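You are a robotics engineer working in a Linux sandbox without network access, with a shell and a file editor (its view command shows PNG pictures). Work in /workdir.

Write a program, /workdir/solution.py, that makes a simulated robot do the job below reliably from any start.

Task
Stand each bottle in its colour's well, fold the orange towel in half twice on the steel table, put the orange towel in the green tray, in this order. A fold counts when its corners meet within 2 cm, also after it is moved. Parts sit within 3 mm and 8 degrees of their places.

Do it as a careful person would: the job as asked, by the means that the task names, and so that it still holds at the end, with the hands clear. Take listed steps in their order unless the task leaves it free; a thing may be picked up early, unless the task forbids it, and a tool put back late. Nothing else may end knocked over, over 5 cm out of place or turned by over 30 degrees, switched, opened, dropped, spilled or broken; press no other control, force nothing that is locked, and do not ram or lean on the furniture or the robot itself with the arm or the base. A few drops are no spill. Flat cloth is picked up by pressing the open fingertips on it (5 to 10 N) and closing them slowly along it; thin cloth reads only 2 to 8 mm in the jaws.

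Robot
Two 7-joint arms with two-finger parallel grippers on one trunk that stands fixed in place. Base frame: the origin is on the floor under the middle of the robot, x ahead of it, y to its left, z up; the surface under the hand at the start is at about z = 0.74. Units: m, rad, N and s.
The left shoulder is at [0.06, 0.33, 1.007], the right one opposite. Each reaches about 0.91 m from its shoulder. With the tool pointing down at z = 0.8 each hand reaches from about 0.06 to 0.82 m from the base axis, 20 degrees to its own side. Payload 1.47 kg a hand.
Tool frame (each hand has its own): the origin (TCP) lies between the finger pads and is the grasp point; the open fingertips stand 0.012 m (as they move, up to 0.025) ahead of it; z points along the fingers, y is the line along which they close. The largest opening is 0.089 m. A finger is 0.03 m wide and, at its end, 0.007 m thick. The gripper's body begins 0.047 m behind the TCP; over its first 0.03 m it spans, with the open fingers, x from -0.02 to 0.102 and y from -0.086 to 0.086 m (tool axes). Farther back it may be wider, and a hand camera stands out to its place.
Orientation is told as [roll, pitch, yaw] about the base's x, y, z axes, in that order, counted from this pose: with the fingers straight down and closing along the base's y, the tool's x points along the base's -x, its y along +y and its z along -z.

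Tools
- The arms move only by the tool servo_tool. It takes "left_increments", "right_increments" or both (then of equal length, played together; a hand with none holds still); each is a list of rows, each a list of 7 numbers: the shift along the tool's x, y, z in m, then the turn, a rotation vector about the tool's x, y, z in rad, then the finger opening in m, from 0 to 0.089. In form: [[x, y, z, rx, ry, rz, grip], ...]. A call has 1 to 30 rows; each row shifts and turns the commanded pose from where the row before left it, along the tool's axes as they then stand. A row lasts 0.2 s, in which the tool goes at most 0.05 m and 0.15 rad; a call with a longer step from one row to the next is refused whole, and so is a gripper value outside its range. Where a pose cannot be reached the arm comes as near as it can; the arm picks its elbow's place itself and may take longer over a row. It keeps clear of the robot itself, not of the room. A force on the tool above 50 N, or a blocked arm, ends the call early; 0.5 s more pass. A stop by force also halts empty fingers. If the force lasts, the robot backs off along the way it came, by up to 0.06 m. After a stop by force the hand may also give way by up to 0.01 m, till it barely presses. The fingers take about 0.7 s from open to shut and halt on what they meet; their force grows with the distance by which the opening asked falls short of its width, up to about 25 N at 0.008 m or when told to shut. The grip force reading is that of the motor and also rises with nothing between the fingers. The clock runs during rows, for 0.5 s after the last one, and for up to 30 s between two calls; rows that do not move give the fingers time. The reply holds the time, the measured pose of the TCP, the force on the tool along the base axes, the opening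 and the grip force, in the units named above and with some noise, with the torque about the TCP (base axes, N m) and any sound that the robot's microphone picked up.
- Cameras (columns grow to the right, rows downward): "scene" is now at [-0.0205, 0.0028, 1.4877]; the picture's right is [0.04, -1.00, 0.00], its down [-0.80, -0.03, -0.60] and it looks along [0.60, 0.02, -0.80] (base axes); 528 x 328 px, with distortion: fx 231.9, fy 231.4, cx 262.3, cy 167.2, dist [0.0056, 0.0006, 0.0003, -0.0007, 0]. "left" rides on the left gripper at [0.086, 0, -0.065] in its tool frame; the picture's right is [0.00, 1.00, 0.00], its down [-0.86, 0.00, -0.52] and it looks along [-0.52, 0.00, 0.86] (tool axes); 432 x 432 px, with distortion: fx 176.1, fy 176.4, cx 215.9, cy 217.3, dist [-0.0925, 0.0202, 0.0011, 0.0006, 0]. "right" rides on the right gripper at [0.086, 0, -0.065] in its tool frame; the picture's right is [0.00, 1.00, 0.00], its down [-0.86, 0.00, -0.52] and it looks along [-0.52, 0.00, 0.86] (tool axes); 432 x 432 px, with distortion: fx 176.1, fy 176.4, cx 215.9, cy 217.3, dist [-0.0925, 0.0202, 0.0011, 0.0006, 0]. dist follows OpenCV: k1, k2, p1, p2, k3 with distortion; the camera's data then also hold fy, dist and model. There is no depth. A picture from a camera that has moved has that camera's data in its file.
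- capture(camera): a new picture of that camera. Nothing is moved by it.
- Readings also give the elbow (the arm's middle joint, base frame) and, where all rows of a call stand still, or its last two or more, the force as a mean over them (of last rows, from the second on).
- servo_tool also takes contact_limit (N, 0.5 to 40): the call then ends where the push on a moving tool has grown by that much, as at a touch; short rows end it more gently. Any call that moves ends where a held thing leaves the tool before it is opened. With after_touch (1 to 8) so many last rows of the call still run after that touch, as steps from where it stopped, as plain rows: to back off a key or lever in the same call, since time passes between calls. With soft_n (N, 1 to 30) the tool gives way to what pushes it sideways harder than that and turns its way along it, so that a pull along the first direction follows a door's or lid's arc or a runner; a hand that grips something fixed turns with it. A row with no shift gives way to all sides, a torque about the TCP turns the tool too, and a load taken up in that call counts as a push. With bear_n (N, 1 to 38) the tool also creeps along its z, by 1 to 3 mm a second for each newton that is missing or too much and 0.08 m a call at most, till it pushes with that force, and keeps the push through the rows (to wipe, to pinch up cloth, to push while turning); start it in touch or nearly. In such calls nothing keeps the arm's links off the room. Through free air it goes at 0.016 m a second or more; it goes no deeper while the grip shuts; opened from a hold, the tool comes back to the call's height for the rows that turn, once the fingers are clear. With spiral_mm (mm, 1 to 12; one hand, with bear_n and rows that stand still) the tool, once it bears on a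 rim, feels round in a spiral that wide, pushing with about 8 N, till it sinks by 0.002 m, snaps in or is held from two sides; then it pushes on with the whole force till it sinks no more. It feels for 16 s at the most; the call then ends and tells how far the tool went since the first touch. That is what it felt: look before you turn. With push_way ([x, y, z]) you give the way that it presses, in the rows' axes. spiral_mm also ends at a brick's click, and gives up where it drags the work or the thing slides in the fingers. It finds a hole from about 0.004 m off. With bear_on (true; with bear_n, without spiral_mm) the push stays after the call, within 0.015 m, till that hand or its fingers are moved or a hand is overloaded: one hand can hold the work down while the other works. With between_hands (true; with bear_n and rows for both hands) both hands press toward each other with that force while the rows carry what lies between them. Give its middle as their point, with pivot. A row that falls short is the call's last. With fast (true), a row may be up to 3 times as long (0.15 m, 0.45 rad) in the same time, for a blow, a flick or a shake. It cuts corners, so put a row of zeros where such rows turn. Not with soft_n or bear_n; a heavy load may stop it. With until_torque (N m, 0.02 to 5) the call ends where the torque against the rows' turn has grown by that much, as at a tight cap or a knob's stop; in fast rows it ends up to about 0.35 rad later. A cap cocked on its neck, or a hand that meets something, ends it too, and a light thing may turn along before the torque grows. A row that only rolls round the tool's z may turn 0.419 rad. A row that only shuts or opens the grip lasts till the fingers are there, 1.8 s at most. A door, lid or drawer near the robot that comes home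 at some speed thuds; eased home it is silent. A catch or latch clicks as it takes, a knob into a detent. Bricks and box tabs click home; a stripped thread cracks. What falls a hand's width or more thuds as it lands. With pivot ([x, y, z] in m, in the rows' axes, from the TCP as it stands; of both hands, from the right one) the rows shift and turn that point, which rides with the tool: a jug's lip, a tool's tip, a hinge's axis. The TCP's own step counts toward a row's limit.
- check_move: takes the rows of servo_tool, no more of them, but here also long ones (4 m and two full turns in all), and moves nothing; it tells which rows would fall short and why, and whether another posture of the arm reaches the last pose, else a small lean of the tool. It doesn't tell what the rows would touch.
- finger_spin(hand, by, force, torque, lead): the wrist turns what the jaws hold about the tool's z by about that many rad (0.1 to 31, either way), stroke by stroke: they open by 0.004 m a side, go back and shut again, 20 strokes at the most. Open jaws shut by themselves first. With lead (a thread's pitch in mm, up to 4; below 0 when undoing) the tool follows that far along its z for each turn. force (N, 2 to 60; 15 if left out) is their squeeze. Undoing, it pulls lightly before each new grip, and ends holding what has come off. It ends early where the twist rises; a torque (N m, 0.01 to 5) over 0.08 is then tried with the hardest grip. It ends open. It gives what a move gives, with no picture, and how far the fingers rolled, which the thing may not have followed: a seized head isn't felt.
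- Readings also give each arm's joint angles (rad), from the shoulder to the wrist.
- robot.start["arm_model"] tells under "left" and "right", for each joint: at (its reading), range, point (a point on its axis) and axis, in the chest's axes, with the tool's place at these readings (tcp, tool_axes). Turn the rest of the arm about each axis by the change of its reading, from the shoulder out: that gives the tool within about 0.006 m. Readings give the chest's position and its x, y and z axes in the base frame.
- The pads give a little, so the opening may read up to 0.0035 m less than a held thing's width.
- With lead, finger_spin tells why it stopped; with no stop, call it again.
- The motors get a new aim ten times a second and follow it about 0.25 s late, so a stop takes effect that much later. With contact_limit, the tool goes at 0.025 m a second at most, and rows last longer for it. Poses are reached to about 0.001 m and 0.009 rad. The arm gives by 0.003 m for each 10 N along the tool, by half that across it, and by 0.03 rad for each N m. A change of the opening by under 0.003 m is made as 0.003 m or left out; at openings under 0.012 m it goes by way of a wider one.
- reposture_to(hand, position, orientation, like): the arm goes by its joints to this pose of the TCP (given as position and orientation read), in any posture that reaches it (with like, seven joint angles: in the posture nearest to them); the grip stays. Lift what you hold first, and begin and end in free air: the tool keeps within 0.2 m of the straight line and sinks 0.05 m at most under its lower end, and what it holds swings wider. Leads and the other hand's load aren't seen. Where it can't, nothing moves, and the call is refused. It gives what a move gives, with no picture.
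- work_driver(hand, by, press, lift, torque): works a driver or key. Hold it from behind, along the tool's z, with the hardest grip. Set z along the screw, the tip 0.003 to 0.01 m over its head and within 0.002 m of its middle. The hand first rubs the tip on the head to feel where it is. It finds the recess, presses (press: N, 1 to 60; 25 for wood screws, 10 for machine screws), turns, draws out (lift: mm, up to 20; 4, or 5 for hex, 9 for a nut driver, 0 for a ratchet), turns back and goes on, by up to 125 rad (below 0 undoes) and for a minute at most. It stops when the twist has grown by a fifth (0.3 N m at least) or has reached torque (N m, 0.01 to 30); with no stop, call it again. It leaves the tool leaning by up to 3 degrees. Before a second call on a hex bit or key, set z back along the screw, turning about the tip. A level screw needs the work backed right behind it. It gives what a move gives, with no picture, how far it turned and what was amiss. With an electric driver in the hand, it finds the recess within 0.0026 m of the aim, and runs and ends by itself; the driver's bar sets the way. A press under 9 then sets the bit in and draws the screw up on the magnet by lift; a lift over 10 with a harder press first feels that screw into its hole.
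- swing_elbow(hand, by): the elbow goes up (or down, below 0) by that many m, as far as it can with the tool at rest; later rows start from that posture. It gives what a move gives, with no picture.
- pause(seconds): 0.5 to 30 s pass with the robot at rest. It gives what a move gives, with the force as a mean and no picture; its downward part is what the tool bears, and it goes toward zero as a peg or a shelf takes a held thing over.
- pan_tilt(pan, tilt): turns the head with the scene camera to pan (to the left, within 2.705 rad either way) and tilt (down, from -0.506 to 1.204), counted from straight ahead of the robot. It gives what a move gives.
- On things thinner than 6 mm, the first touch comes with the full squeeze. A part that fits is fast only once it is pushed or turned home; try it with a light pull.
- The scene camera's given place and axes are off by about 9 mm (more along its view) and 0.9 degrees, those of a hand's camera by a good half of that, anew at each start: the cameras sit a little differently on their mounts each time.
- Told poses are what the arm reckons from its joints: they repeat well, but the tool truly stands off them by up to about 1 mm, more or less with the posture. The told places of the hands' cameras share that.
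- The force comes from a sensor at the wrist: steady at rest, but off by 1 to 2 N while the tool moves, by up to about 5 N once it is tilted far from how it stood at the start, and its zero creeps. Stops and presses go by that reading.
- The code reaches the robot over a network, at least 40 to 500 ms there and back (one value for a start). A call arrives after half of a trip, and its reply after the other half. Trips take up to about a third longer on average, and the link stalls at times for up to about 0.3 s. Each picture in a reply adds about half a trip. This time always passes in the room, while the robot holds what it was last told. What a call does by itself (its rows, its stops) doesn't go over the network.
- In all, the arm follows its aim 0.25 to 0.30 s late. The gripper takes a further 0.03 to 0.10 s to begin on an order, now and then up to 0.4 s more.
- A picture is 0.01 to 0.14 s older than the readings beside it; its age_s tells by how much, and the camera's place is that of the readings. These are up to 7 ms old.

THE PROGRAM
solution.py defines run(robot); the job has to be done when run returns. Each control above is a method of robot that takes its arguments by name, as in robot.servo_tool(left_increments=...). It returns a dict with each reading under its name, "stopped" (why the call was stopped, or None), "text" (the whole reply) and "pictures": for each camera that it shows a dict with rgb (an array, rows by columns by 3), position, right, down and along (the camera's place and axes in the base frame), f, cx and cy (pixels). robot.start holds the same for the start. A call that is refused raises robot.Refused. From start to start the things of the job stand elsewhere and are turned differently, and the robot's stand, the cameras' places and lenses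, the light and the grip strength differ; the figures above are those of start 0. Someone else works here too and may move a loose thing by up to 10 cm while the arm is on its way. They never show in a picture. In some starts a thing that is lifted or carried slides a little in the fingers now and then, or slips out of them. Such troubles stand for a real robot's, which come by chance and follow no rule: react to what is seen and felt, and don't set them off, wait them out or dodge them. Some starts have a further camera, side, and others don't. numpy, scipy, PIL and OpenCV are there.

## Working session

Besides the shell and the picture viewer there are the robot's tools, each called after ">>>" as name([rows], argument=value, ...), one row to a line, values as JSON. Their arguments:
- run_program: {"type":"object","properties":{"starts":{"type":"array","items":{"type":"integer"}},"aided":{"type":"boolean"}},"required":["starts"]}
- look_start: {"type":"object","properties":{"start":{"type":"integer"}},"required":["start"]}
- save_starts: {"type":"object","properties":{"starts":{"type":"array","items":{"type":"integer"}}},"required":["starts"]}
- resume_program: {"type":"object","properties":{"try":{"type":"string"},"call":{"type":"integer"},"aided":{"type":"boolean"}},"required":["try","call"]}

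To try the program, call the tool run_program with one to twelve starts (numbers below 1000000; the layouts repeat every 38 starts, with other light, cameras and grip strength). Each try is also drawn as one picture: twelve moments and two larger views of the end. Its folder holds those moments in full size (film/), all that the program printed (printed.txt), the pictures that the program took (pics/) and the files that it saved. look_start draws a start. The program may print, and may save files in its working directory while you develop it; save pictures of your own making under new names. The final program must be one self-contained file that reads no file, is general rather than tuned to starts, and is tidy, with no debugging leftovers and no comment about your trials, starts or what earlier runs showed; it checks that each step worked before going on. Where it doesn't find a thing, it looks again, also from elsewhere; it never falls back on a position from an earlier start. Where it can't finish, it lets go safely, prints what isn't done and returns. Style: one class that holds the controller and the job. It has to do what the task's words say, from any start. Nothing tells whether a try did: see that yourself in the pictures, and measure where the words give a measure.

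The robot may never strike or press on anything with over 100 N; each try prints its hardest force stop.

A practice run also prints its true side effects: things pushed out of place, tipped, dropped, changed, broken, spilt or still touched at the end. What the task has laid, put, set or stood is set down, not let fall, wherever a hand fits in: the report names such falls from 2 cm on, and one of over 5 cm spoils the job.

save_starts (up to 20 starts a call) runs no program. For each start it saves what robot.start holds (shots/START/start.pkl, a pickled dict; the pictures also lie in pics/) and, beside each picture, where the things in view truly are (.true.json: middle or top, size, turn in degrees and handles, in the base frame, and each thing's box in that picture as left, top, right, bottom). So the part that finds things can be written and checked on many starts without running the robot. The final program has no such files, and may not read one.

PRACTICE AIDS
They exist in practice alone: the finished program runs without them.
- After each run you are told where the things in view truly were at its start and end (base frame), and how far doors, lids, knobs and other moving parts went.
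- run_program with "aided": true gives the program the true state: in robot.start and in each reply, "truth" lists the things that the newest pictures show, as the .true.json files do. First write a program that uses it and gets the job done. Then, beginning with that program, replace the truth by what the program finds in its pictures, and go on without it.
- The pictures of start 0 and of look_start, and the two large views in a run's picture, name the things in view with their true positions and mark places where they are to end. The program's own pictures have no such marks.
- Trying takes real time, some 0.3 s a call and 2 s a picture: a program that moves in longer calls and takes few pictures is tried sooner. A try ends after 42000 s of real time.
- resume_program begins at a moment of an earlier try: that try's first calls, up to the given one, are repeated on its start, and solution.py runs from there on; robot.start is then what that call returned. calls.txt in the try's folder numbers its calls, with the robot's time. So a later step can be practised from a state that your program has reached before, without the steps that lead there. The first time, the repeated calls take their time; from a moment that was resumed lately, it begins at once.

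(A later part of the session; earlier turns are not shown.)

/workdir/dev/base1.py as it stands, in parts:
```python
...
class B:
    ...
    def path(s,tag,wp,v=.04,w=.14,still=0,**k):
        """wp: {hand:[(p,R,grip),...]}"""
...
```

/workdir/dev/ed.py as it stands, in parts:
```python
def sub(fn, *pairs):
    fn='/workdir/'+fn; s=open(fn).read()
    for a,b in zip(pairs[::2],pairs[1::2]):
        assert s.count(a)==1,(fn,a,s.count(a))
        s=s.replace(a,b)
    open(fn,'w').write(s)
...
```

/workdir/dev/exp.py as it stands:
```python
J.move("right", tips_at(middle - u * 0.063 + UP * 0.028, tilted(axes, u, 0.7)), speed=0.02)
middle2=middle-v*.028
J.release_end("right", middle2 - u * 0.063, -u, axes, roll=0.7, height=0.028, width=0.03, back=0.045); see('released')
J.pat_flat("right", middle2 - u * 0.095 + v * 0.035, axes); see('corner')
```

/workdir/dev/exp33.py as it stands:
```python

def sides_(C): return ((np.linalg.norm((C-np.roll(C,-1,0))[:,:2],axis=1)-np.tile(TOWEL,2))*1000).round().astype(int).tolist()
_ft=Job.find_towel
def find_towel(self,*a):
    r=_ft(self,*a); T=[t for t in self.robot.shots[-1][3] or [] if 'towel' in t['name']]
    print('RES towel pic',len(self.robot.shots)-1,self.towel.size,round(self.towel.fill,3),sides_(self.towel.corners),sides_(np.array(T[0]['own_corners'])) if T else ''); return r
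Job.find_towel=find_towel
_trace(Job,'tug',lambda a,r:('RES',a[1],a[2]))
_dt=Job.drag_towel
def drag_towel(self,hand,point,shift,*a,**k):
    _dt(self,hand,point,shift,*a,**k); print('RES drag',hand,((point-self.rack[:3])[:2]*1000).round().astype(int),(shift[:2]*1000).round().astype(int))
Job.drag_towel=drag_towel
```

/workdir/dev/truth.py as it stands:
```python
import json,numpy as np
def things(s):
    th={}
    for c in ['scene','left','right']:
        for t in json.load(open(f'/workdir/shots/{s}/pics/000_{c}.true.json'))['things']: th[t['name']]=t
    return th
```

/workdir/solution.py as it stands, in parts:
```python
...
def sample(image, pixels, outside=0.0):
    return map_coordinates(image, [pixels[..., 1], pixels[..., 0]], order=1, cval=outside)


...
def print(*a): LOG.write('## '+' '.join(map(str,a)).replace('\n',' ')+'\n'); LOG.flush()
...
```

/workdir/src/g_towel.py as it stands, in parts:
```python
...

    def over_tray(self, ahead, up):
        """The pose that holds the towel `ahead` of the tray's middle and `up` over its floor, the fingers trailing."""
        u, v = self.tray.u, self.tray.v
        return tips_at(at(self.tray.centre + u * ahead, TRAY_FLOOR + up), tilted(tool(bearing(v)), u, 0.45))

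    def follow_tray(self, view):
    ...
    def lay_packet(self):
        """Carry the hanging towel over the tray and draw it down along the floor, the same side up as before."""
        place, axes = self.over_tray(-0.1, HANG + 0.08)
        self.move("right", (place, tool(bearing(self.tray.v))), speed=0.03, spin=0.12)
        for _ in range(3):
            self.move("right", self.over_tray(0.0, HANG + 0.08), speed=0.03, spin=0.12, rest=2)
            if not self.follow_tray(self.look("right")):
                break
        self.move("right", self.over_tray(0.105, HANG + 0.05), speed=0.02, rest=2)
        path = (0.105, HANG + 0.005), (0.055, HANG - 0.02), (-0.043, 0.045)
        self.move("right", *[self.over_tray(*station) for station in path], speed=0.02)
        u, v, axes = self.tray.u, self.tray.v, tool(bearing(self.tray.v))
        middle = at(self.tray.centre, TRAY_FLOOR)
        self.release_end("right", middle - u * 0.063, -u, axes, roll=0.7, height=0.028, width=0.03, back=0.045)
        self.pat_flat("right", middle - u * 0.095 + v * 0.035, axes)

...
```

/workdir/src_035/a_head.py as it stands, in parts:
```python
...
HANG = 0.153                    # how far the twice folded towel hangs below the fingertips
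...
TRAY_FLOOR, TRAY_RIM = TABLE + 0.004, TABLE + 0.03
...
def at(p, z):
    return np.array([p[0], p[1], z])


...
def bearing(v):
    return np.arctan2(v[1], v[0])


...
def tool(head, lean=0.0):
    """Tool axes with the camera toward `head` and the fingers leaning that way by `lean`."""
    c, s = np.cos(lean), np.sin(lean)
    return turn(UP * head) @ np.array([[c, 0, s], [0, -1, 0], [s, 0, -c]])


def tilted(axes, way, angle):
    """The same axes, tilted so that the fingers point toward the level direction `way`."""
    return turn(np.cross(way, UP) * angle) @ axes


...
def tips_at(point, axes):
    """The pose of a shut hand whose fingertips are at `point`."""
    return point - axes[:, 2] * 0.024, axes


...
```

```bash
cd /workdir; cat src/e_ctrl.py src/f_bottles.py
```

```text
class Job:
    """The controller and the job."""

    def __init__(self, robot):
        self.robot = robot
        self.state = robot.start
        self.arms = robot.start["arm_model"]
        self.chest = np.array(robot.start["chest position"], float)
        self.width = {hand: min(OPEN, robot.start[hand + "_width"]) for hand in HANDS}
        self.mounts = {hand: np.zeros(6) for hand in HANDS}
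        self.rack = self.tray = self.towel = None
        self.bottles = {}       # foot and axis of each bottle that has been found
        self.seated = set()
        self.towel_free = True
        self.knocks = 0
        self.undone = ["standing the bottles in their wells", "folding the towel", "putting the towel in the tray"]

    # ------------------------------------------------------------ moving

    def pose(self, hand):
        axes = Rotation.from_euler("xyz", self.state[hand + "_orientation"]).as_matrix() @ DOWNWARD
        return np.array(self.state[hand + "_position"], float), axes

    def note(self, reply):
        """Keep a call's readings, and give up if the arms run into something again and again."""
        self.state = reply
        if any(words in (reply["stopped"] or "") for words in ("passed its limit", "blocked")):
            self.knocks += 1
            if self.knocks == 3:
                raise RuntimeError("the arms keep meeting something")

    def play(self, rows, **options):
        """Play rows for one hand or both; returns why they were stopped, or None."""
        for first in range(0, max(map(len, rows.values())), 30):
            part = {hand: each[first:first + 30] for hand, each in rows.items()}
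            self.note(self.robot.servo_tool(**{hand + "_increments": part[hand] for hand in part}, **options))
            self.width.update({hand: part[hand][-1][6] for hand in part})
            if self.state["stopped"]:
                break
        return self.state["stopped"]

    def follow(self, paths, width=None, speed=0.045, spin=0.145, rest=0, **options):
        """Lead each hand through its list of poses, in step; returns why the move was stopped, or None."""
        widths = {hand: self.width[hand] if width is None else width for hand in paths}
        now = {hand: self.pose(hand) for hand in paths}
        rows = {hand: [] for hand in paths}
        for goals in zip(*paths.values()):
            legs = [(hand, now[hand], goal, *swing_between(hand, now[hand], goal)) for hand, goal in zip(paths, goals)]
            count = 1 + int(max(max(np.linalg.norm(goal[0] - start[0]) / speed,
                                    np.linalg.norm(UP * swing + start[1] @ tilt) / spin)
                                for _, start, goal, swing, tilt in legs))
            for hand, start, goal, swing, tilt in legs:
                for s in np.arange(1, count + 1) / count:
                    pose = start[0] + (goal[0] - start[0]) * s, turn(UP * swing * s) @ start[1] @ turn(tilt * s)
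                    rows[hand].append(row(now[hand], pose, widths[hand]))
                    now[hand] = pose
        return self.play({hand: rows[hand] + still(widths[hand], rest) for hand in paths}, **options)

    def move(self, hand, *poses, **options):
        return self.follow({hand: poses}, **options)

    def is_at(self, hand, pose, within=0.008):
        place, axes = self.pose(hand)
        return np.linalg.norm(place - pose[0]) < within and np.linalg.norm(turn_vector(axes.T @ pose[1])) < 0.05

    def go(self, hand, *poses, **options):
        """Move through free air and make sure of the arrival; returns whether the hand got there."""
        if self.move(hand, *poses, **options):
            return False
        return self.is_at(hand, poses[-1]) or (not self.move(hand, poses[-1], **options) and self.is_at(hand, poses[-1]))

    def rise(self, hand, z=CARRY + 0.04, **options):
        place, axes = self.pose(hand)
        return place[2] > z - 0.005 or not self.move(hand, (at(place, z), axes), **options)

    def fingers(self, hands, width, rest=3, **options):
        return self.play({hand: still(width, rest) for hand in hands}, **options)

    def joints_for(self, hand, pose):
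        return inverse(self.arms[hand], hand, pose[0] - self.chest, pose[1])

    def reaches(self, hand, *poses, spare=0.012):
        """Whether the arm reaches all these poses without stretching out or folding up."""
        for place, axes in poses:
            wrist = place - axes[:, 2] * 0.25
            across = max(place[1], wrist[1]) if hand == "right" else -min(place[1], wrist[1])
            wrist = wrist - SHOULDER[hand]
            if (np.linalg.norm(wrist) > 0.76 or np.hypot(*wrist[:2]) < 0.17 or across > ACROSS
                    or self.joints_for(hand, (place + unit(wrist) * spare, axes)) is None):
                return False
        return True

    def reposture(self, hand, pose):
        """Go to a pose high over the table by the joints, ending with the elbow up."""
        joints = self.joints_for(hand, pose)
        like = {} if joints is None else {"like": joints.tolist()}
        orientation = Rotation.from_matrix(pose[1] @ DOWNWARD).as_euler("xyz").tolist()
        try:
            self.note(self.robot.reposture_to(hand=hand, position=pose[0].tolist(), orientation=orientation, **like))
        except self.robot.Refused:
            self.move(hand, pose)

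    def lane(self, place):
        """The nearest place at which a hand can travel and turn well clear of the bottles and of the card behind them."""
        return np.array([min(place[0], self.rack[0] - 0.14), place[1], max(place[2], CARRY + 0.1)])

    def travel(self, hand, goal, **options):
        """Bring a hand to the lane in front of a goal; it goes by the joints, since rows let the elbow wander."""
        place, axes = self.pose(hand)
        poses = [(at(place, self.lane(place)[2]), axes), (self.lane(place), axes)]
        if np.linalg.norm(poses[1][0] - place) > 0.005 or options:
            self.move(hand, *poses, **options)
        self.reposture(hand, (self.lane(goal[0]), goal[1]))

    def park(self, hand):
        pose = PARK[hand], tool(0, 0.2)
        if not self.is_at(hand, pose, 0.02):
            self.travel(hand, pose)

    # ------------------------------------------------------------ looking

    def look(self, hand):
        picture = self.robot.capture(camera=hand)["pictures"][hand]
        view = new_view(picture, hand, self.pose(hand), self.state[hand + "_width"])
        return balance(mounted(view, self.mounts[hand]))

    def look_from(self, hand, x, y, head=0.0, lean=LOOK_DOWN, z=1.0):
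        """A picture from about this place, drawn into the range that suits the arm."""
        offset = at([x, y], 0) - at(SHOULDER[hand], 0)
        place = at(SHOULDER[hand] + unit(offset) * np.clip(np.linalg.norm(offset), 0.32, 0.66), z)
        pose = place, tool(head, lean)
        self.travel(hand, pose)
        self.move(hand, pose, width=OPEN, rest=1)
        return self.look(hand)

    def find_the_rack(self):
        views = []
        for hand, x, y in (("right", 0.42, -0.35), ("left", 0.36, 0.38)):
            self.reposture(hand, (np.array([x, y, 1.02]), tool(0, LOOK_DOWN)))
            views.append(self.look(hand))
        self.rack, rings = find_rack(views)
        for y in (0.0, -0.2, 0.15):
            if rings >= 3:
                break
            views.append(self.look_from("right", 0.5, y, z=1.06))
            self.rack, rings = find_rack(views)
        if rings < 2:
            raise RuntimeError("the rack was not found")
        self.tray = self.find_patch("tray", TRAY_RIM, TRAY, views[0])

    def find_patch(self, name, z, size=None, view=None):
        """The outline of the tray or the towel, all of it in sight; the right hand looks until it has it."""
        aim = self.rack[:3] - (0.15, 0.4, 0) if name == "tray" else self.rack[:3] - (0.22, 0, 0)
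        found = None
        for shift in ((0, 0), (0.03, 0.05), (-0.03, -0.1), (0.05, 0.15)):
            if view is None:
                self.park("left")
                view = self.look_from("right", aim[0] - 0.16 + shift[0], aim[1] + shift[1], z=1.05)
            patch, view = outline(view, name, z, self.rack), None
            if patch and patch.whole and (size is None or abs(patch.size - size).max() < 0.03):
                return patch
            if patch:
                aim, found = patch.centre, patch
        if found is None:
            raise RuntimeError(f"the {name} was not found")
        return found

    def calibrate_cameras(self):
        """Look at the rings from four sides with each hand, to learn how its camera sits."""
        views = []
        for _ in range(2):
            for hand in ("right", "left"):
                self.park(other(hand))
                toward = at(self.rack[:3] - SHOULDER[hand], 0)
                way, mirror = unit(toward), 1 if hand == "left" else -1
                for back, z, spin, lean, tilt in ((0.16, 0.98, -1.6, 0.45, 0.25), (0.10, 0.99, 0, 0.7, 0),
                                                  (0.16, 0.98, 1.6, 0.1, 0.25), (0.3, 1.1, 0, LOOK_DOWN, 0)):
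                    axes = tilted(tool(bearing(way) + mirror * spin, lean), way, tilt)
                    camera = at(SHOULDER[hand] + way * min(np.linalg.norm(toward) - back, 0.66), z)
                    self.move(hand, (camera - axes @ CAMERA, axes), width=OPEN, rest=1)
                    views.append(self.look(hand))
            self.rack, self.mounts, support = calibrate(views, self.rack, self.mounts)
            if min(support.values()) >= 8:
                return
        raise RuntimeError("the wells could not be made out")

    # ------------------------------------------------------------ finding the bottles

    def table_spots(self, step):
        """Places on the table, apart from the rack and what stands behind it."""
        offsets = grid(np.arange(0.01 - TABLE_FRONT, 0.25, step), np.arange(-TABLE_SIDE, TABLE_SIDE, step)).reshape(-1, 2)
        offsets = offsets[(offsets[:, 0] < -0.04) | (abs(offsets[:, 1]) > 0.2)]
        return np.c_[self.rack[:2] + offsets, np.full(len(offsets), TABLE)]

    def survey_bottles(self, thorough=False):
        """Look from more and more places until all bottles outside the wells are found; if thorough, from all."""
        x, y = self.rack[:2]
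        rounds = ([("left", x - 0.20, y + 0.22, 0.7), ("left", 0.36, y + 0.40, 0.0),
                   ("left", x - 0.25, y + 0.55, -0.7), ("left", x - 0.05, y + 0.47, 0.0, 0.1)],
                  [("left", x - 0.30, y + 0.05, 0.0), ("left", x - 0.16, y + 0.15, -0.6, 0.2),
                   ("left", x - 0.30, y + 0.25, -1.2)],
                  [("right", x - 0.30, y - 0.10, 0.3), ("right", x - 0.30, y - 0.40, 0.0),
                   ("right", x - 0.16, y - 0.25, 0.0, 0.1)])
        self.bottles = {k: self.bottles[k] for k in self.seated}
        spots, views = self.table_spots(0.004), []
        for places in rounds:
            self.park(other(places[0][0]))
            views += [self.look_from(*place) for place in places]
            if places is rounds[-1]:
                top = grid(np.arange(-0.032, 0.033, 0.004), np.arange(-0.2, 0.2, 0.004), [0.0]).reshape(-1, 3)
                spots = np.vstack([spots, self.rack[:3] + top])
            elif thorough:
                continue
            for k in sorted(set(range(7)) - set(self.bottles), key=lambda k: k == WHITE):
                free = spots
                for foot, _ in self.bottles.values():
                    free = free[np.hypot(*(free - foot).T[:2]) > 0.02]
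                found = find_bottle(views, k, free)
                if found[0] < 0.75:
                    found = max(found, find_bottle(views, k, free, lying=True), key=lambda each: each[0])
                if found[0] > 0.45:
                    self.bottles[k] = found[1:]
            if len(self.bottles) == 7:
                break

    def empty_wells(self):
        """The wells in which no bottle is seen to stand, from any of three sides."""
        empty = set(range(7))
        self.park("left")
        for side in (0.0, -0.12, 0.12):
            view = self.look_from("right", self.rack[0] - 0.3, self.rack[1] + side, lean=LOOK_DOWN + 0.2, z=0.96)
            empty = {k for k in empty if k not in self.seated or not shows_seated(view, k, self.well_floor(k))}
            if not empty & self.seated:
                break
        return empty

    # ------------------------------------------------------------ choosing a grasp

    def obstacles(self, without):
        points = [bottle_surface(k, *self.bottles[k]) for k in self.bottles if k != without]
        corners = self.tray.centre + grid([-0.5, 0.5], [-0.5, 0.5]).reshape(-1, 2)[[0, 1, 3, 2, 0]] @ (
            self.tray.size[:, None] * [self.tray.u, self.tray.v])
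        rim = [np.linspace(at(a, TRAY_RIM), at(b, TRAY_RIM), 20) for a, b in zip(corners, corners[1:])]
        return np.vstack(points + rim)

    def awkwardness(self, hand, pose, width, obstacles):
        """What speaks against a hand pose: little room to the things round it, or a wrist turned far."""
        place, axes = pose
        boxes = hand_boxes(width)
        room = box_distance(((obstacles - place) @ axes)[:, None], boxes[:, 0], boxes[:, 1]).min()
        corners = place + box_corners(boxes) @ axes.T - at(self.rack, TABLE)
        rack = box_distance(corners, np.array([-0.04, -0.2, -0.1]), np.array([0.035, 0.2, RACK_TOP - TABLE])).min()
        # The card behind the rack is a tent whose front leans back.
        card = np.minimum(corners[:, 0] - 0.02 - 0.36 * corners[:, 2], 0.36 - abs(corners[:, 1])).max()
        swing = abs(wrap(bearing(axes[:, 1]) + np.pi / 2 - bearing(place - SHOULDER[hand])))
        if room < 0.001 or rack < 0 or corners[:, 2].min() < 0 or swing > 2.5:
            return np.inf
        return 2 * ramp(room, 0.012, 0.001) ** 2 + 60 * max(card, 0) + 0.1 * swing

    def best_stance(self, hand, poses, width, obstacles):
        """The least awkward of these poses that the arm reaches, also raised: (cost, pose), or (inf, None)."""
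        costs = [self.awkwardness(hand, pose, width, obstacles) for pose in poses]
        for i in np.argsort(costs):
            place, axes = poses[i]
            if costs[i] < np.inf and self.reaches(hand, poses[i], (place + UP * (CARRY - TABLE), axes)):
                return costs[i], poses[i]
        return np.inf, None

    def stance_at(self, hand, k, foot, lean, depth=0.015, offset=None):
        """The best way for a leaning hand to be at bottle k standing on `foot`.

        The TCP is `depth` below the bottle's top, or the bottle is in the hand with its foot at `offset`.
        """
        lowest = tip_reach(2 * RADIUS[k]) * np.cos(lean) + 0.016 * abs(np.sin(lean))
        height = max(HEIGHT[k] - depth, WELL_DEPTH + 0.003 + lowest)
        turns = [tool(head, lean) for head in np.radians(np.arange(0, 360, 15))]
        poses = [(foot + UP * height if offset is None else foot - axes @ offset, axes) for axes in turns]
        return self.best_stance(hand, poses, 2 * RADIUS[k] + 0.012, self.obstacles(k))

    def well_floor(self, k):
        return wells_of(self.rack)[k] - UP * WELL_DEPTH

    def ways_into_well(self, k):
        """Each hand and grip that can stand bottle k in its well, the best first: (cost, hand, grip)."""
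        ways = [(self.stance_at(hand, k, self.well_floor(k), *grip)[0] + 1.2 * grip[0] + 0.8 * (grip[1] < 0.01), hand, grip)
                for hand in HANDS for grip in GRIPS]
        return sorted(way for way in ways if way[0] < np.inf)

    def direct_plan(self, k, foot, ways):
        """One hand takes bottle k from `foot` to its well: (cost, hand, grasp, None)."""
        best = (np.inf,)
        for at_well, hand, grip in ways:
            if at_well < best[0]:
                cost, grasp = self.stance_at(hand, k, foot, *grip)
                if cost + at_well < best[0]:
                    best = cost + at_well, hand, grasp, None
        return best

    def shuts_out_neighbour(self, k):
        """Whether bottle k, once in its well, would leave no room to bring in a shorter neighbour."""
        before = self.bottles[k]
        self.bottles[k] = self.well_floor(k), UP
        shut = any(not self.ways_into_well(j) for j in {k - 1, k + 1} & set(range(7)) - self.seated if HEIGHT[j] < HEIGHT[k])
        self.bottles[k] = before
        return shut

    def free_spots(self, k, hand, room=0.045):
        """Bare places on the table where bottle k can be put down for a while, the handiest for this hand first."""
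        spots = self.table_spots(0.02)
        offsets = spots - self.rack[:3]
        free = (offsets[:, 0] > 0.04 - TABLE_FRONT) & (offsets[:, 0] < -0.1) & (abs(offsets[:, 1]) < TABLE_SIDE - 0.08)
        for patch in (self.towel, self.tray):
            free &= (abs((spots - patch.centre) @ np.array([patch.u, patch.v]).T) - patch.size / 2).max(1) > 0.035
        spots = spots[free & (KDTree(self.obstacles(k)[:, :2]).query(spots[:, :2])[0] > room)]
        return spots[np.argsort(np.linalg.norm(spots - SHOULDER[hand] - 0.4 * AHEAD, axis=1))]

    def staging_plan(self, k, ways):
        """Stand bottle k where it is easier to take to its well: (cost, hand, grasp, new foot and axis)."""
        foot, axis = self.bottles[k]
        handy = SHOULDER[ways[0][1]] + 0.4 * AHEAD
        spots = self.free_spots(k, ways[0][1])
        spots = spots[np.linalg.norm(spots - foot, axis=1) > 0.05 * axis[2]]
        best = (np.inf,)
        for hand in HANDS:
            if axis[2] > 0.7:
                grasps = [self.stance_at(hand, k, foot, lean) for lean in (0.0, 0.3, 0.6, -0.3)]
            else:
                grasps = [self.best_stance(hand, self.lying_grasps(k, side, lean), 2 * RADIUS[k] + 0.016, self.obstacles(k))
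                          for side, lean in ((1, -0.5), (-1, 1.0), (1, -0.3), (-1, 0.9))]
            near = spots[np.linalg.norm(spots - SHOULDER[hand], axis=1) < 0.74]
            for order, (cost, grasp) in enumerate(grasps):
                if cost + 0.3 * order >= best[0]:
                    continue
                offset, upright = (foot - grasp[0]) @ grasp[1], axis @ grasp[1]
                for spot in near[:90:6]:
                    there = self.stance_at(hand, k, spot, np.arctan2(upright[0], -upright[2]), offset=offset)[0]
                    if there < 1 and self.direct_plan(k, spot, ways)[0] < np.inf:
                        total = cost + there + 0.3 * order + np.linalg.norm(spot - handy)
                        best = min(best, (total, hand, grasp, (spot, UP)), key=lambda plan: plan[0])
                        break
        return best

    def turning_plan(self, k):
        """Lay lying bottle k down crosswise in the clear, to be stood up from there: (cost, hand, grasp, new foot and axis)."""
        obstacles, width = self.obstacles(k), 2 * RADIUS[k] + 0.016
        plans = [(np.inf,)]
        for hand in HANDS:
            poses = [pose for side in (1, -1) for lean in (0.0, 0.35, -0.35, 0.6, -0.6)
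                     for pose in self.lying_grasps(k, side, lean, (0.5 * HEIGHT[k], 0.02, HEIGHT[k] - 0.015))]
            cost, grasp = self.best_stance(hand, poses, width, obstacles)
            spots = self.free_spots(k, "left", 0.085)[:60:4] if grasp else []
            for spot, axis in product(spots, (LEFT, -LEFT)):
                target = spot + UP * RADIUS[k] - axis * HEIGHT[k] / 2, axis
                if self.best_stance(hand, [moved_along(grasp, self.bottles[k], target)], width, obstacles)[0] < 1:
                    plans.append((cost + 2, hand, grasp, target))
                    break
        return min(plans, key=lambda plan: plan[0])

    def lying_grasps(self, k, side, lean, depths=(0.022, 0.03)):
        """Grasps across lying bottle k, with the camera toward its cap (side 1) or toward its foot (side -1)."""
        foot, axis = self.bottles[k]
        lowest = tip_reach(2 * RADIUS[k]) * np.cos(lean) + 0.0165 * abs(np.sin(lean))
        height = foot[2] - RADIUS[k] + lowest + 0.004
        return [(at(foot + axis * (HEIGHT[k] - depth), height), tool(bearing(side * axis), lean)) for depth in depths]

    def next_plan(self, tries):
        """Short bottles go first, as their neighbours in the rack would be in the way later: (k, plan)."""
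        best = np.inf, None, None
        for rank, k in enumerate(sorted(set(self.bottles) - self.seated, key=lambda k: HEIGHT[k])):
            extra = 0.7 * rank + 0.5 * max(tries[k] - 2, 0)
            ways = self.ways_into_well(k) if tries[k] < 8 and extra < best[0] else []
            if not ways:
                continue
            standing = self.bottles[k][1][2] > 0.7
            plan = self.direct_plan(k, self.bottles[k][0], ways) if standing else (np.inf,)
            cost = plan[0] - ways[0][0]
            if cost > 1.5:
                staging = self.staging_plan(k, ways)
                if not standing and (staging[0] == np.inf or tries[k] % 4 == 3):
                    staging = min(self.turning_plan(k), (staging[0] + 9, *staging[1:]), key=lambda each: each[0])
                if staging[0] + 1.0 + tries[k] < cost or cost == np.inf:
                    plan, cost = staging, staging[0]
            if cost + extra < best[0]:
                best = min(best, (cost + extra + 20 * self.shuts_out_neighbour(k), k, plan), key=lambda each: each[0])
        return best[1:]

    # ------------------------------------------------------------ handling a bottle

    def holds(self, hand, k):
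        return abs(self.state[hand + "_width"] - 2 * RADIUS[k] + 0.001) < 0.004

    def bottle_under(self, hand, k):
        """Measure bottle k again from close above; returns whether it is still there."""
        foot, axis = self.bottles[k]
        view = self.look(hand)
        if axis[2] > 0.7:
            score, foot = fit_standing(view, k, foot)
        else:
            spots = foot + axis * 0.013 + grid(*[np.arange(-0.012, 0.0121, 0.003)] * 2, [-RADIUS[k]]).reshape(-1, 3)
            if k == WHITE:
                spots = spots + axis * (HEIGHT[k] - 0.019)
            score, foot, axis = find_bottle([view], k, spots, lying=True, least_weight=0.01)
        if score < 0.45 or axis @ self.bottles[k][1] < 0.95:
            return False
        self.bottles[k] = foot, axis
        return True

    def take_bottle(self, hand, k, grasp):
        """Grasp and lift bottle k; returns its foot and axis in the tool's axes, or None."""
        foot, axis = self.bottles[k]
        standing = axis[2] > 0.7
        width = 2 * RADIUS[k] + (0.012 if standing else 0.016)

        def pose(z=None):
            """The grasp, moved along with the latest measure of the bottle."""
            place, axes = moved_along(grasp, (foot, axis), self.bottles[k])
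            return place if z is None else at(place, z), axes

        self.park(other(hand))
        self.travel(hand, grasp)
        for z, opening in ((CARRY + 0.035, OPEN), (grasp[0][2] + 0.042, width))[:1 + standing]:
            if not (self.go(hand, pose(z), width=opening, speed=0.025, rest=1) and self.bottle_under(hand, k)):
                return None
        if not standing and not self.go(hand, pose(grasp[0][2] + 0.06), width=width, speed=0.025):
            return None
        if self.move(hand, pose(grasp[0][2] + 0.035), pose(), speed=0.005, contact_limit=3):
            return None
        self.play({hand: still(2 * RADIUS[k] + 0.004, 2) + still(2 * RADIUS[k] - 0.002, 2) + still(0.0, 2)})
        if not self.holds(hand, k):
            self.fingers([hand], width + 0.006)
            return None
        (foot, axis), (place, axes) = self.bottles[k], self.pose(hand)
        self.move(hand, (place + UP * 0.01, axes), (place + UP * (CARRY - TABLE), axes), speed=0.025)
        return ((foot - place) @ axes * [1, 0, 1], axis @ axes) if self.holds(hand, k) else None

    def carry_bottle(self, hand, k, held, foot, axis=UP):
        """Bring the held bottle over `foot`, upright or lying along `axis`; returns the hand's axes there, or None."""
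        (offset, upright), (place, axes) = held, self.pose(hand)
        if axis[2] > 0.7:
            pose = self.stance_at(hand, k, foot, np.arctan2(upright[0], -upright[2]), offset=offset)[1]
        else:
            pose = moved_along((place, axes), (place + axes @ offset, axes @ upright), (foot, axis))
        if pose is None:
            return None
        goal = pose[0] + UP * (CARRY + 0.01 + RADIUS[k] * (1 - axis[2]) - foot[2]), pose[1]
        z = max(place[2], goal[0][2] - 0.01)
        self.move(hand, (at(self.lane(place), z), axes), (at(self.lane(goal[0]), z), goal[1]), speed=0.025, spin=0.12)
        if self.holds(hand, k):
            self.travel(hand, goal)
        return goal[1] if self.holds(hand, k) and self.go(hand, goal, speed=0.025) and self.holds(hand, k) else None

    def let_go_bottle(self, hand, k):
        self.play({hand: still(2 * RADIUS[k] + 0.002, 2) + still(2 * RADIUS[k] + 0.012, 2)})
        place, axes = self.pose(hand)
        self.move(hand, (place + UP * 0.045, axes), (at(place, CARRY + 0.05), axes), speed=0.02)

    def set_down(self, hand, k, held, foot, axis=UP):
        """Set the held bottle down on the table."""
        axes = self.carry_bottle(hand, k, held, foot, axis)
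        if axes is None:
            return False
        place = foot - axes @ held[0]
        self.move(hand, (place + UP * 0.035, axes), speed=0.025)
        self.move(hand, (place - UP * 0.015, axes), speed=0.003, contact_limit=2.5)
        if not self.holds(hand, k):
            return False
        self.let_go_bottle(hand, k)
        self.bottles[k] = foot, axis
        return True

    def seat_bottle(self, hand, k, held):
        """Lower the held bottle into its well, feeling for the well if it meets the rim."""
        axes = self.carry_bottle(hand, k, held, self.well_floor(k))
        if axes is None:
            return False
        well, down = wells_of(self.rack)[k], (-UP @ axes).tolist()

        def sunk():
            place, turned = self.pose(hand)
            return RACK_TOP - (place + turned @ held[0])[2]

        self.move(hand, (well + UP * 0.03 - axes @ held[0], axes), speed=0.02, rest=1)
        self.move(hand, (well - UP * (WELL_DEPTH + 0.008) - axes @ held[0], axes), speed=0.004, contact_limit=3)
        if self.holds(hand, k) and sunk() < 0.006:
            self.fingers([hand], 0.0, bear_n=6, spiral_mm=5, push_way=down)
        if self.holds(hand, k):
            self.fingers([hand], 0.0, rest=5, bear_n=6, push_way=down)
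        if not self.holds(hand, k) or sunk() < 0.014:
            return False
        self.let_go_bottle(hand, k)
        self.bottles[k] = self.well_floor(k), UP
        self.seated.add(k)
        return True

    def put_aside(self, hand, k, held):
        """Stand a bottle that is still in the hand on a free spot; returns whether it stands there."""
        self.rise(hand, CARRY + 0.07, speed=0.025)
        for spot in self.free_spots(k, hand)[:60:4]:
            if not self.holds(hand, k):
                return False
            if self.set_down(hand, k, held, spot):
                return True
        raise RuntimeError(f"there is no room to put the {NAMES[k]} bottle down")

    def move_bottle(self, k, hand, grasp, target):
        """Take bottle k to its well, or to `target`; returns whether it is known where the bottle is afterwards."""
        held = self.take_bottle(hand, k, grasp)
        if held is None:
            return False
        placed = self.seat_bottle(hand, k, held) if target is None else self.set_down(hand, k, held, *target)
        return placed or (self.holds(hand, k) and self.put_aside(hand, k, held))

    def rack_the_bottles(self):
        tries = [0] * 7
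        for attempt in range(3):
            self.survey_bottles(thorough=attempt > 0)
            k, plan = self.next_plan(tries)
            while plan:
                tries[k] += 1
                if not self.move_bottle(k, *plan[1:]):
                    self.park(plan[1])
                    self.survey_bottles(thorough=tries[k] > 2)
                k, plan = self.next_plan(tries)
            empty = self.empty_wells()
            if not empty:
                return
            self.seated -= empty
        raise RuntimeError("these bottles are not in their wells: " + ", ".join(NAMES[k] for k in sorted(empty)))
```

```bash
cd /workdir; ls -ld --time-style=full-iso runs/035* runs/03[6-9]* runs/040* | awk '{print $7,$9}'; for d in runs/035*; do echo $d $(ls -l --time-style=full-iso $d/pics | awk 'NR>1{print $7}' | sort | sed -n '1p;$p' | cut -c1-8); done; nproc
```

```text
04:11:07.687533131 runs/035_start18104
03:57:19.007502844 runs/035_start190654
03:57:03.443502275 runs/035_start358800
03:43:26.987472434 runs/035_start416916
03:58:38.039505732 runs/035_start512412
04:20:52.999554524 runs/035_start513161
04:01:56.451512984 runs/035_start553049
04:07:21.639524870 runs/035_start60790
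03:56:05.055500141 runs/035_start608571
04:58:44.655637551 runs/035_start67553
03:52:21.471491969 runs/035_start757635
03:50:45.723488470 runs/035_start823346
06:17:20.815809923 runs/036_start553049
07:59:54.520034836 runs/037_start553049
08:08:16.068053167 runs/038_start553049
08:15:54.748069932 runs/039_start553049
08:22:16.020083867 runs/040_start553049
runs/035_start18104 00:00:00 00:00:00
runs/035_start190654 00:00:00 00:00:00
runs/035_start358800 00:00:00 00:00:00
runs/035_start416916 00:00:00 00:00:00
runs/035_start512412 00:00:00 00:00:00
runs/035_start513161 00:00:00 00:00:00
runs/035_start553049 00:00:00 00:00:00
runs/035_start60790 00:00:00 00:00:00
runs/035_start608571 00:00:00 00:00:00
runs/035_start67553 00:00:00 00:00:00
runs/035_start757635 00:00:00 00:00:00
runs/035_start823346 00:00:00 00:00:00
2
```

```bash
cd /workdir; python3 - <<'E'
import sys; sys.path.insert(0,'dev')
from ed import *
sub('src/g_towel.py','''        """The pose that holds the towel `ahead` of the tray's middle and `up` over its floor, the fingers trailing."""
        u, v = self.tray.u, self.tray.v
        return tips_at(at(self.tray.centre + u * ahead, TRAY_FLOOR + up), tilted(tool(bearing(v)), u, 0.45))
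''','''        """The pose that holds the towel `ahead` of the tray's middle and `up` over its floor, the fingers trailing."""
        u, v = self.tray.u, self.tray.v
        return tips_at(at(self.tray.centre + u * ahead + v * 0.014, TRAY_FLOOR + up), tilted(tool(bearing(v)), u, lean))
''')
sub('src/g_towel.py','def over_tray(self, ahead, up):','def over_tray(self, ahead, up, lean=0.45):')
sub('src/g_towel.py','''        path = (0.105, HANG + 0.005), (0.055, HANG - 0.02), (-0.043, 0.045)
''','''        path = (0.105, HANG + 0.005), (0.055, HANG - 0.02), (-0.043, 0.045), (-0.063, 0.028, 0.7)
''')
sub('src/g_towel.py','''        middle = at(self.tray.centre, TRAY_FLOOR)
        self.release_end''','''        # A short draw to the side before letting go pulls the lower layers flat.
        middle = at(self.tray.centre - v * 0.008, TRAY_FLOOR)
        self.release_end''')
E
grep -n "def lay_packet" -A22 src/g_towel.py; cat dev/ed.py
```

```text
380:    def lay_packet(self):
381-        """Carry the hanging towel over the tray and draw it down along the floor, the same side up as before."""
382-        place, axes = self.over_tray(-0.1, HANG + 0.08)
383-        self.move("right", (place, tool(bearing(self.tray.v))), speed=0.03, spin=0.12)
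384-        for _ in range(3):
385-            self.move("right", self.over_tray(0.0, HANG + 0.08), speed=0.03, spin=0.12, rest=2)
386-            if not self.follow_tray(self.look("right")):
387-                break
388-        self.move("right", self.over_tray(0.105, HANG + 0.05), speed=0.02, rest=2)
389-        path = (0.105, HANG + 0.005), (0.055, HANG - 0.02), (-0.043, 0.045), (-0.063, 0.028, 0.7)
390-        self.move("right", *[self.over_tray(*station) for station in path], speed=0.02)
391-        u, v, axes = self.tray.u, self.tray.v, tool(bearing(self.tray.v))
392-        # A short draw to the side before letting go pulls the lower layers flat.
393-        middle = at(self.tray.centre - v * 0.008, TRAY_FLOOR)
394-        self.release_end("right", middle - u * 0.063, -u, axes, roll=0.7, height=0.028, width=0.03, back=0.045)
395-        self.pat_flat("right", middle - u * 0.095 + v * 0.035, axes)
396-
397-    def towel_in_tray(self):
398-        """See that the towel lies within the tray's rim, and slide it in if a part of it hangs over."""
399-        for _ in range(3):
400-            view = self.look_from("right", self.tray.centre[0] - 0.14, self.tray.centre[1], z=1.03)
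401-            self.follow_tray(view)
402-            tray, towel = self.tray, outline(view, "towel", TRAY_FLOOR + 0.006, self.rack)
def sub(fn, *pairs):
    fn='/workdir/'+fn; s=open(fn).read()
    for a,b in zip(pairs[::2],pairs[1::2]):
        assert s.count(a)==1,(fn,a,s.count(a))
        s=s.replace(a,b)
    open(fn,'w').write(s)
def between(fn,a,b,new):
    fn='/workdir/'+fn; s=open(fn).read(); assert s.count(a)==1,a; i=s.index(a); j=s.index(b,i) if b else len(s); open(fn,'w').write(s[:i]+new+s[j:])
```

```bash
cd /workdir; cat src/[a-g]_*.py dev/wrap.py dev/exp33.py > solution.py; cd dev; (timeout 500 python3 mock.py 3 >/tmp/m3.txt 2>&1; tail -5 /tmp/m3.txt; grep -n "EXC\|Stopped" /tmp/mock/log.txt; tail -15 /tmp/mock/log.txt)
```

```text
seated [1, 1, 1, 1, 1, 1, 1] t=354
236 341 release_end<lay_packet r  p[0.5222, -0.4573, 0.7903] F[0, 0, 0] M[0, 0, 0] w0.0300 g0 q[0, 0, 0, 0, 0, 0, 0]  
237 343 release_end<lay_packet r  p[0.4951, -0.4469, 0.9] F[0, 0, 0] M[0, 0, 0] w0.0300 g0 q[0, 0, 0, 0, 0, 0, 0]  
238 344 pat_flat<lay_packet r  p[0.5193, -0.4188, 0.813] F[0, 0, 0] M[0, 0, 0] w0.0000 g0 q[0, 0, 0, 0, 0, 0, 0]  
239 346 pat_flat<lay_packet r {'contact_limit': 3} p[0.5192, -0.4187, 0.768] F[0, 0, 0] M[0, 0, 0] w0.0000 g0 q[0, 0, 0, 0, 0, 0, 0]  
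240 347 pat_flat<lay_packet r  p[0.5193, -0.4188, 0.813] F[0, 0, 0] M[0, 0, 0] w0.0000 g0 q[0, 0, 0, 0, 0, 0, 0]  
241 347 rise<pat_flat r  p[0.5193, -0.4188, 0.895] F[0, 0, 0] M[0, 0, 0] w0.0000 g0 q[0, 0, 0, 0, 0, 0, 0]  
242 348 travel<look_from r  p[0.5193, -0.4188, 0.955] F[0, 0, 0] M[0, 0, 0] w0.0000 g0 q[0, 0, 0, 0, 0, 0, 0]  
243 351 travel<look_from r rep p[0.4583, -0.478, 1.03] F[0, 0, 0] M[0, 0, 0] w0.0000 g0 q[0, 0, 0, 0, 0, 0, 0]  
244 351 look_from<towel_in_tray r  p[0.4582, -0.478, 1.03] F[0, 0, 0] M[0, 0, 0] w0.0890 g0 q[0, 0, 0, 0, 0, 0, 0]  
245 pic42 right look_from<towel_in_tray
   T towel [[0.525,-0.375,0.74],[0.525,-0.375,0.74],[0.525,-0.375,0.74],[0.525,-0.375,0.74]] dmax 0
## outline ('tray', (array([ 0.5981, -0.478 ,  0.74  ]), np.float64(-0.366), array([0.2837, 0.2235]), np.float64(0.984), np.True_))
## outline ('towel', (array([ 0.5985, -0.476 ,  0.74  ]), np.float64(-0.366), array([0.2063, 0.1376]), np.float64(0.976), np.True_))
246 354 travel<park r rep p[0.32, -0.58, 1.03] F[0, 0, 0] M[0, 0, 0] w0.0890 g0 q[0, 0, 0, 0, 0, 0, 0]  
## wall 15
```

```bash
cd /workdir/dev; (timeout 500 python3 mock.py 8 drop=1,4 >/tmp/m8.txt 2>&1; tail -3 /tmp/m8.txt; grep -n "EXC\|Stopped" /tmp/mock/log.txt; grep -n "lay_packet" /tmp/mock/log.txt | cut -c1-120); cd /workdir; cat src/[a-g]_*.py > solution.py; python3 -m py_compile solution.py; python3 -m pyflakes solution.py 2>&1 | head; cp solution.py solution_041.py; cp -r src src_041; awk 'length>130' solution.py | head; python3 -c "
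import random; print(random.sample(range(1026,1000000),12))"
```

```text
seated [1, 1, 1, 1, 1, 1, 1] t=476
430:323 457 lay_packet<new r  p[0.4019, -0.4448, 0.9986] F[0, 0, 0] M[0, 0, 0] w0.0070 g0 q[0, 0, 0, 0, 0, 0, 0]  
431:324 458 lay_packet<new r  p[0.5016, -0.4378, 0.9986] F[0, 0, 0] M[0, 0, 0] w0.0070 g0 q[0, 0, 0, 0, 0, 0, 0]  
432:325 pic59 right lay_packet<new
434:326 460 lay_packet<new r  p[0.6064, -0.4303, 0.9686] F[0, 0, 0] M[0, 0, 0] w0.0070 g0 q[0, 0, 0, 0, 0, 0, 0]  
435:327 463 lay_packet<new r  p[0.4337, -0.4426, 0.7904] F[0, 0, 0] M[0, 0, 0] w0.0070 g0 q[0, 0, 0, 0, 0, 0, 0]  
436:328 463 release_end<lay_packet r  p[0.4353, -0.4645, 0.7903] F[0, 0, 0] M[0, 0, 0] w0.0070 g0 q[0, 0, 0, 0, 0, 0, 0]
437:329 464 release_end<lay_packet r  p[0.4353, -0.4645, 0.7903] F[0, 0, 0] M[0, 0, 0] w0.0300 g0 q[0, 0, 0, 0, 0, 0, 0]
438:330 465 release_end<lay_packet r  p[0.4064, -0.4665, 0.9] F[0, 0, 0] M[0, 0, 0] w0.0300 g0 q[0, 0, 0, 0, 0, 0, 0]  
439:331 466 pat_flat<lay_packet r  p[0.4163, -0.4308, 0.813] F[0, 0, 0] M[0, 0, 0] w0.0000 g0 q[0, 0, 0, 0, 0, 0, 0]  
440:332 468 pat_flat<lay_packet r {'contact_limit': 3} p[0.4164, -0.4308, 0.768] F[0, 0, 0] M[0, 0, 0] w0.0000 g0 q[0, 0
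441:333 469 pat_flat<lay_packet r  p[0.4163, -0.4307, 0.813] F[0, 0, 0] M[0, 0, 0] w0.0000 g0 q[0, 0, 0, 0, 0, 0, 0]  
python3.13: No module named pyflakes
[119359, 924837, 194453, 842516, 86990, 22707, 367908, 613660, 701026, 204743, 492071, 368414]
```

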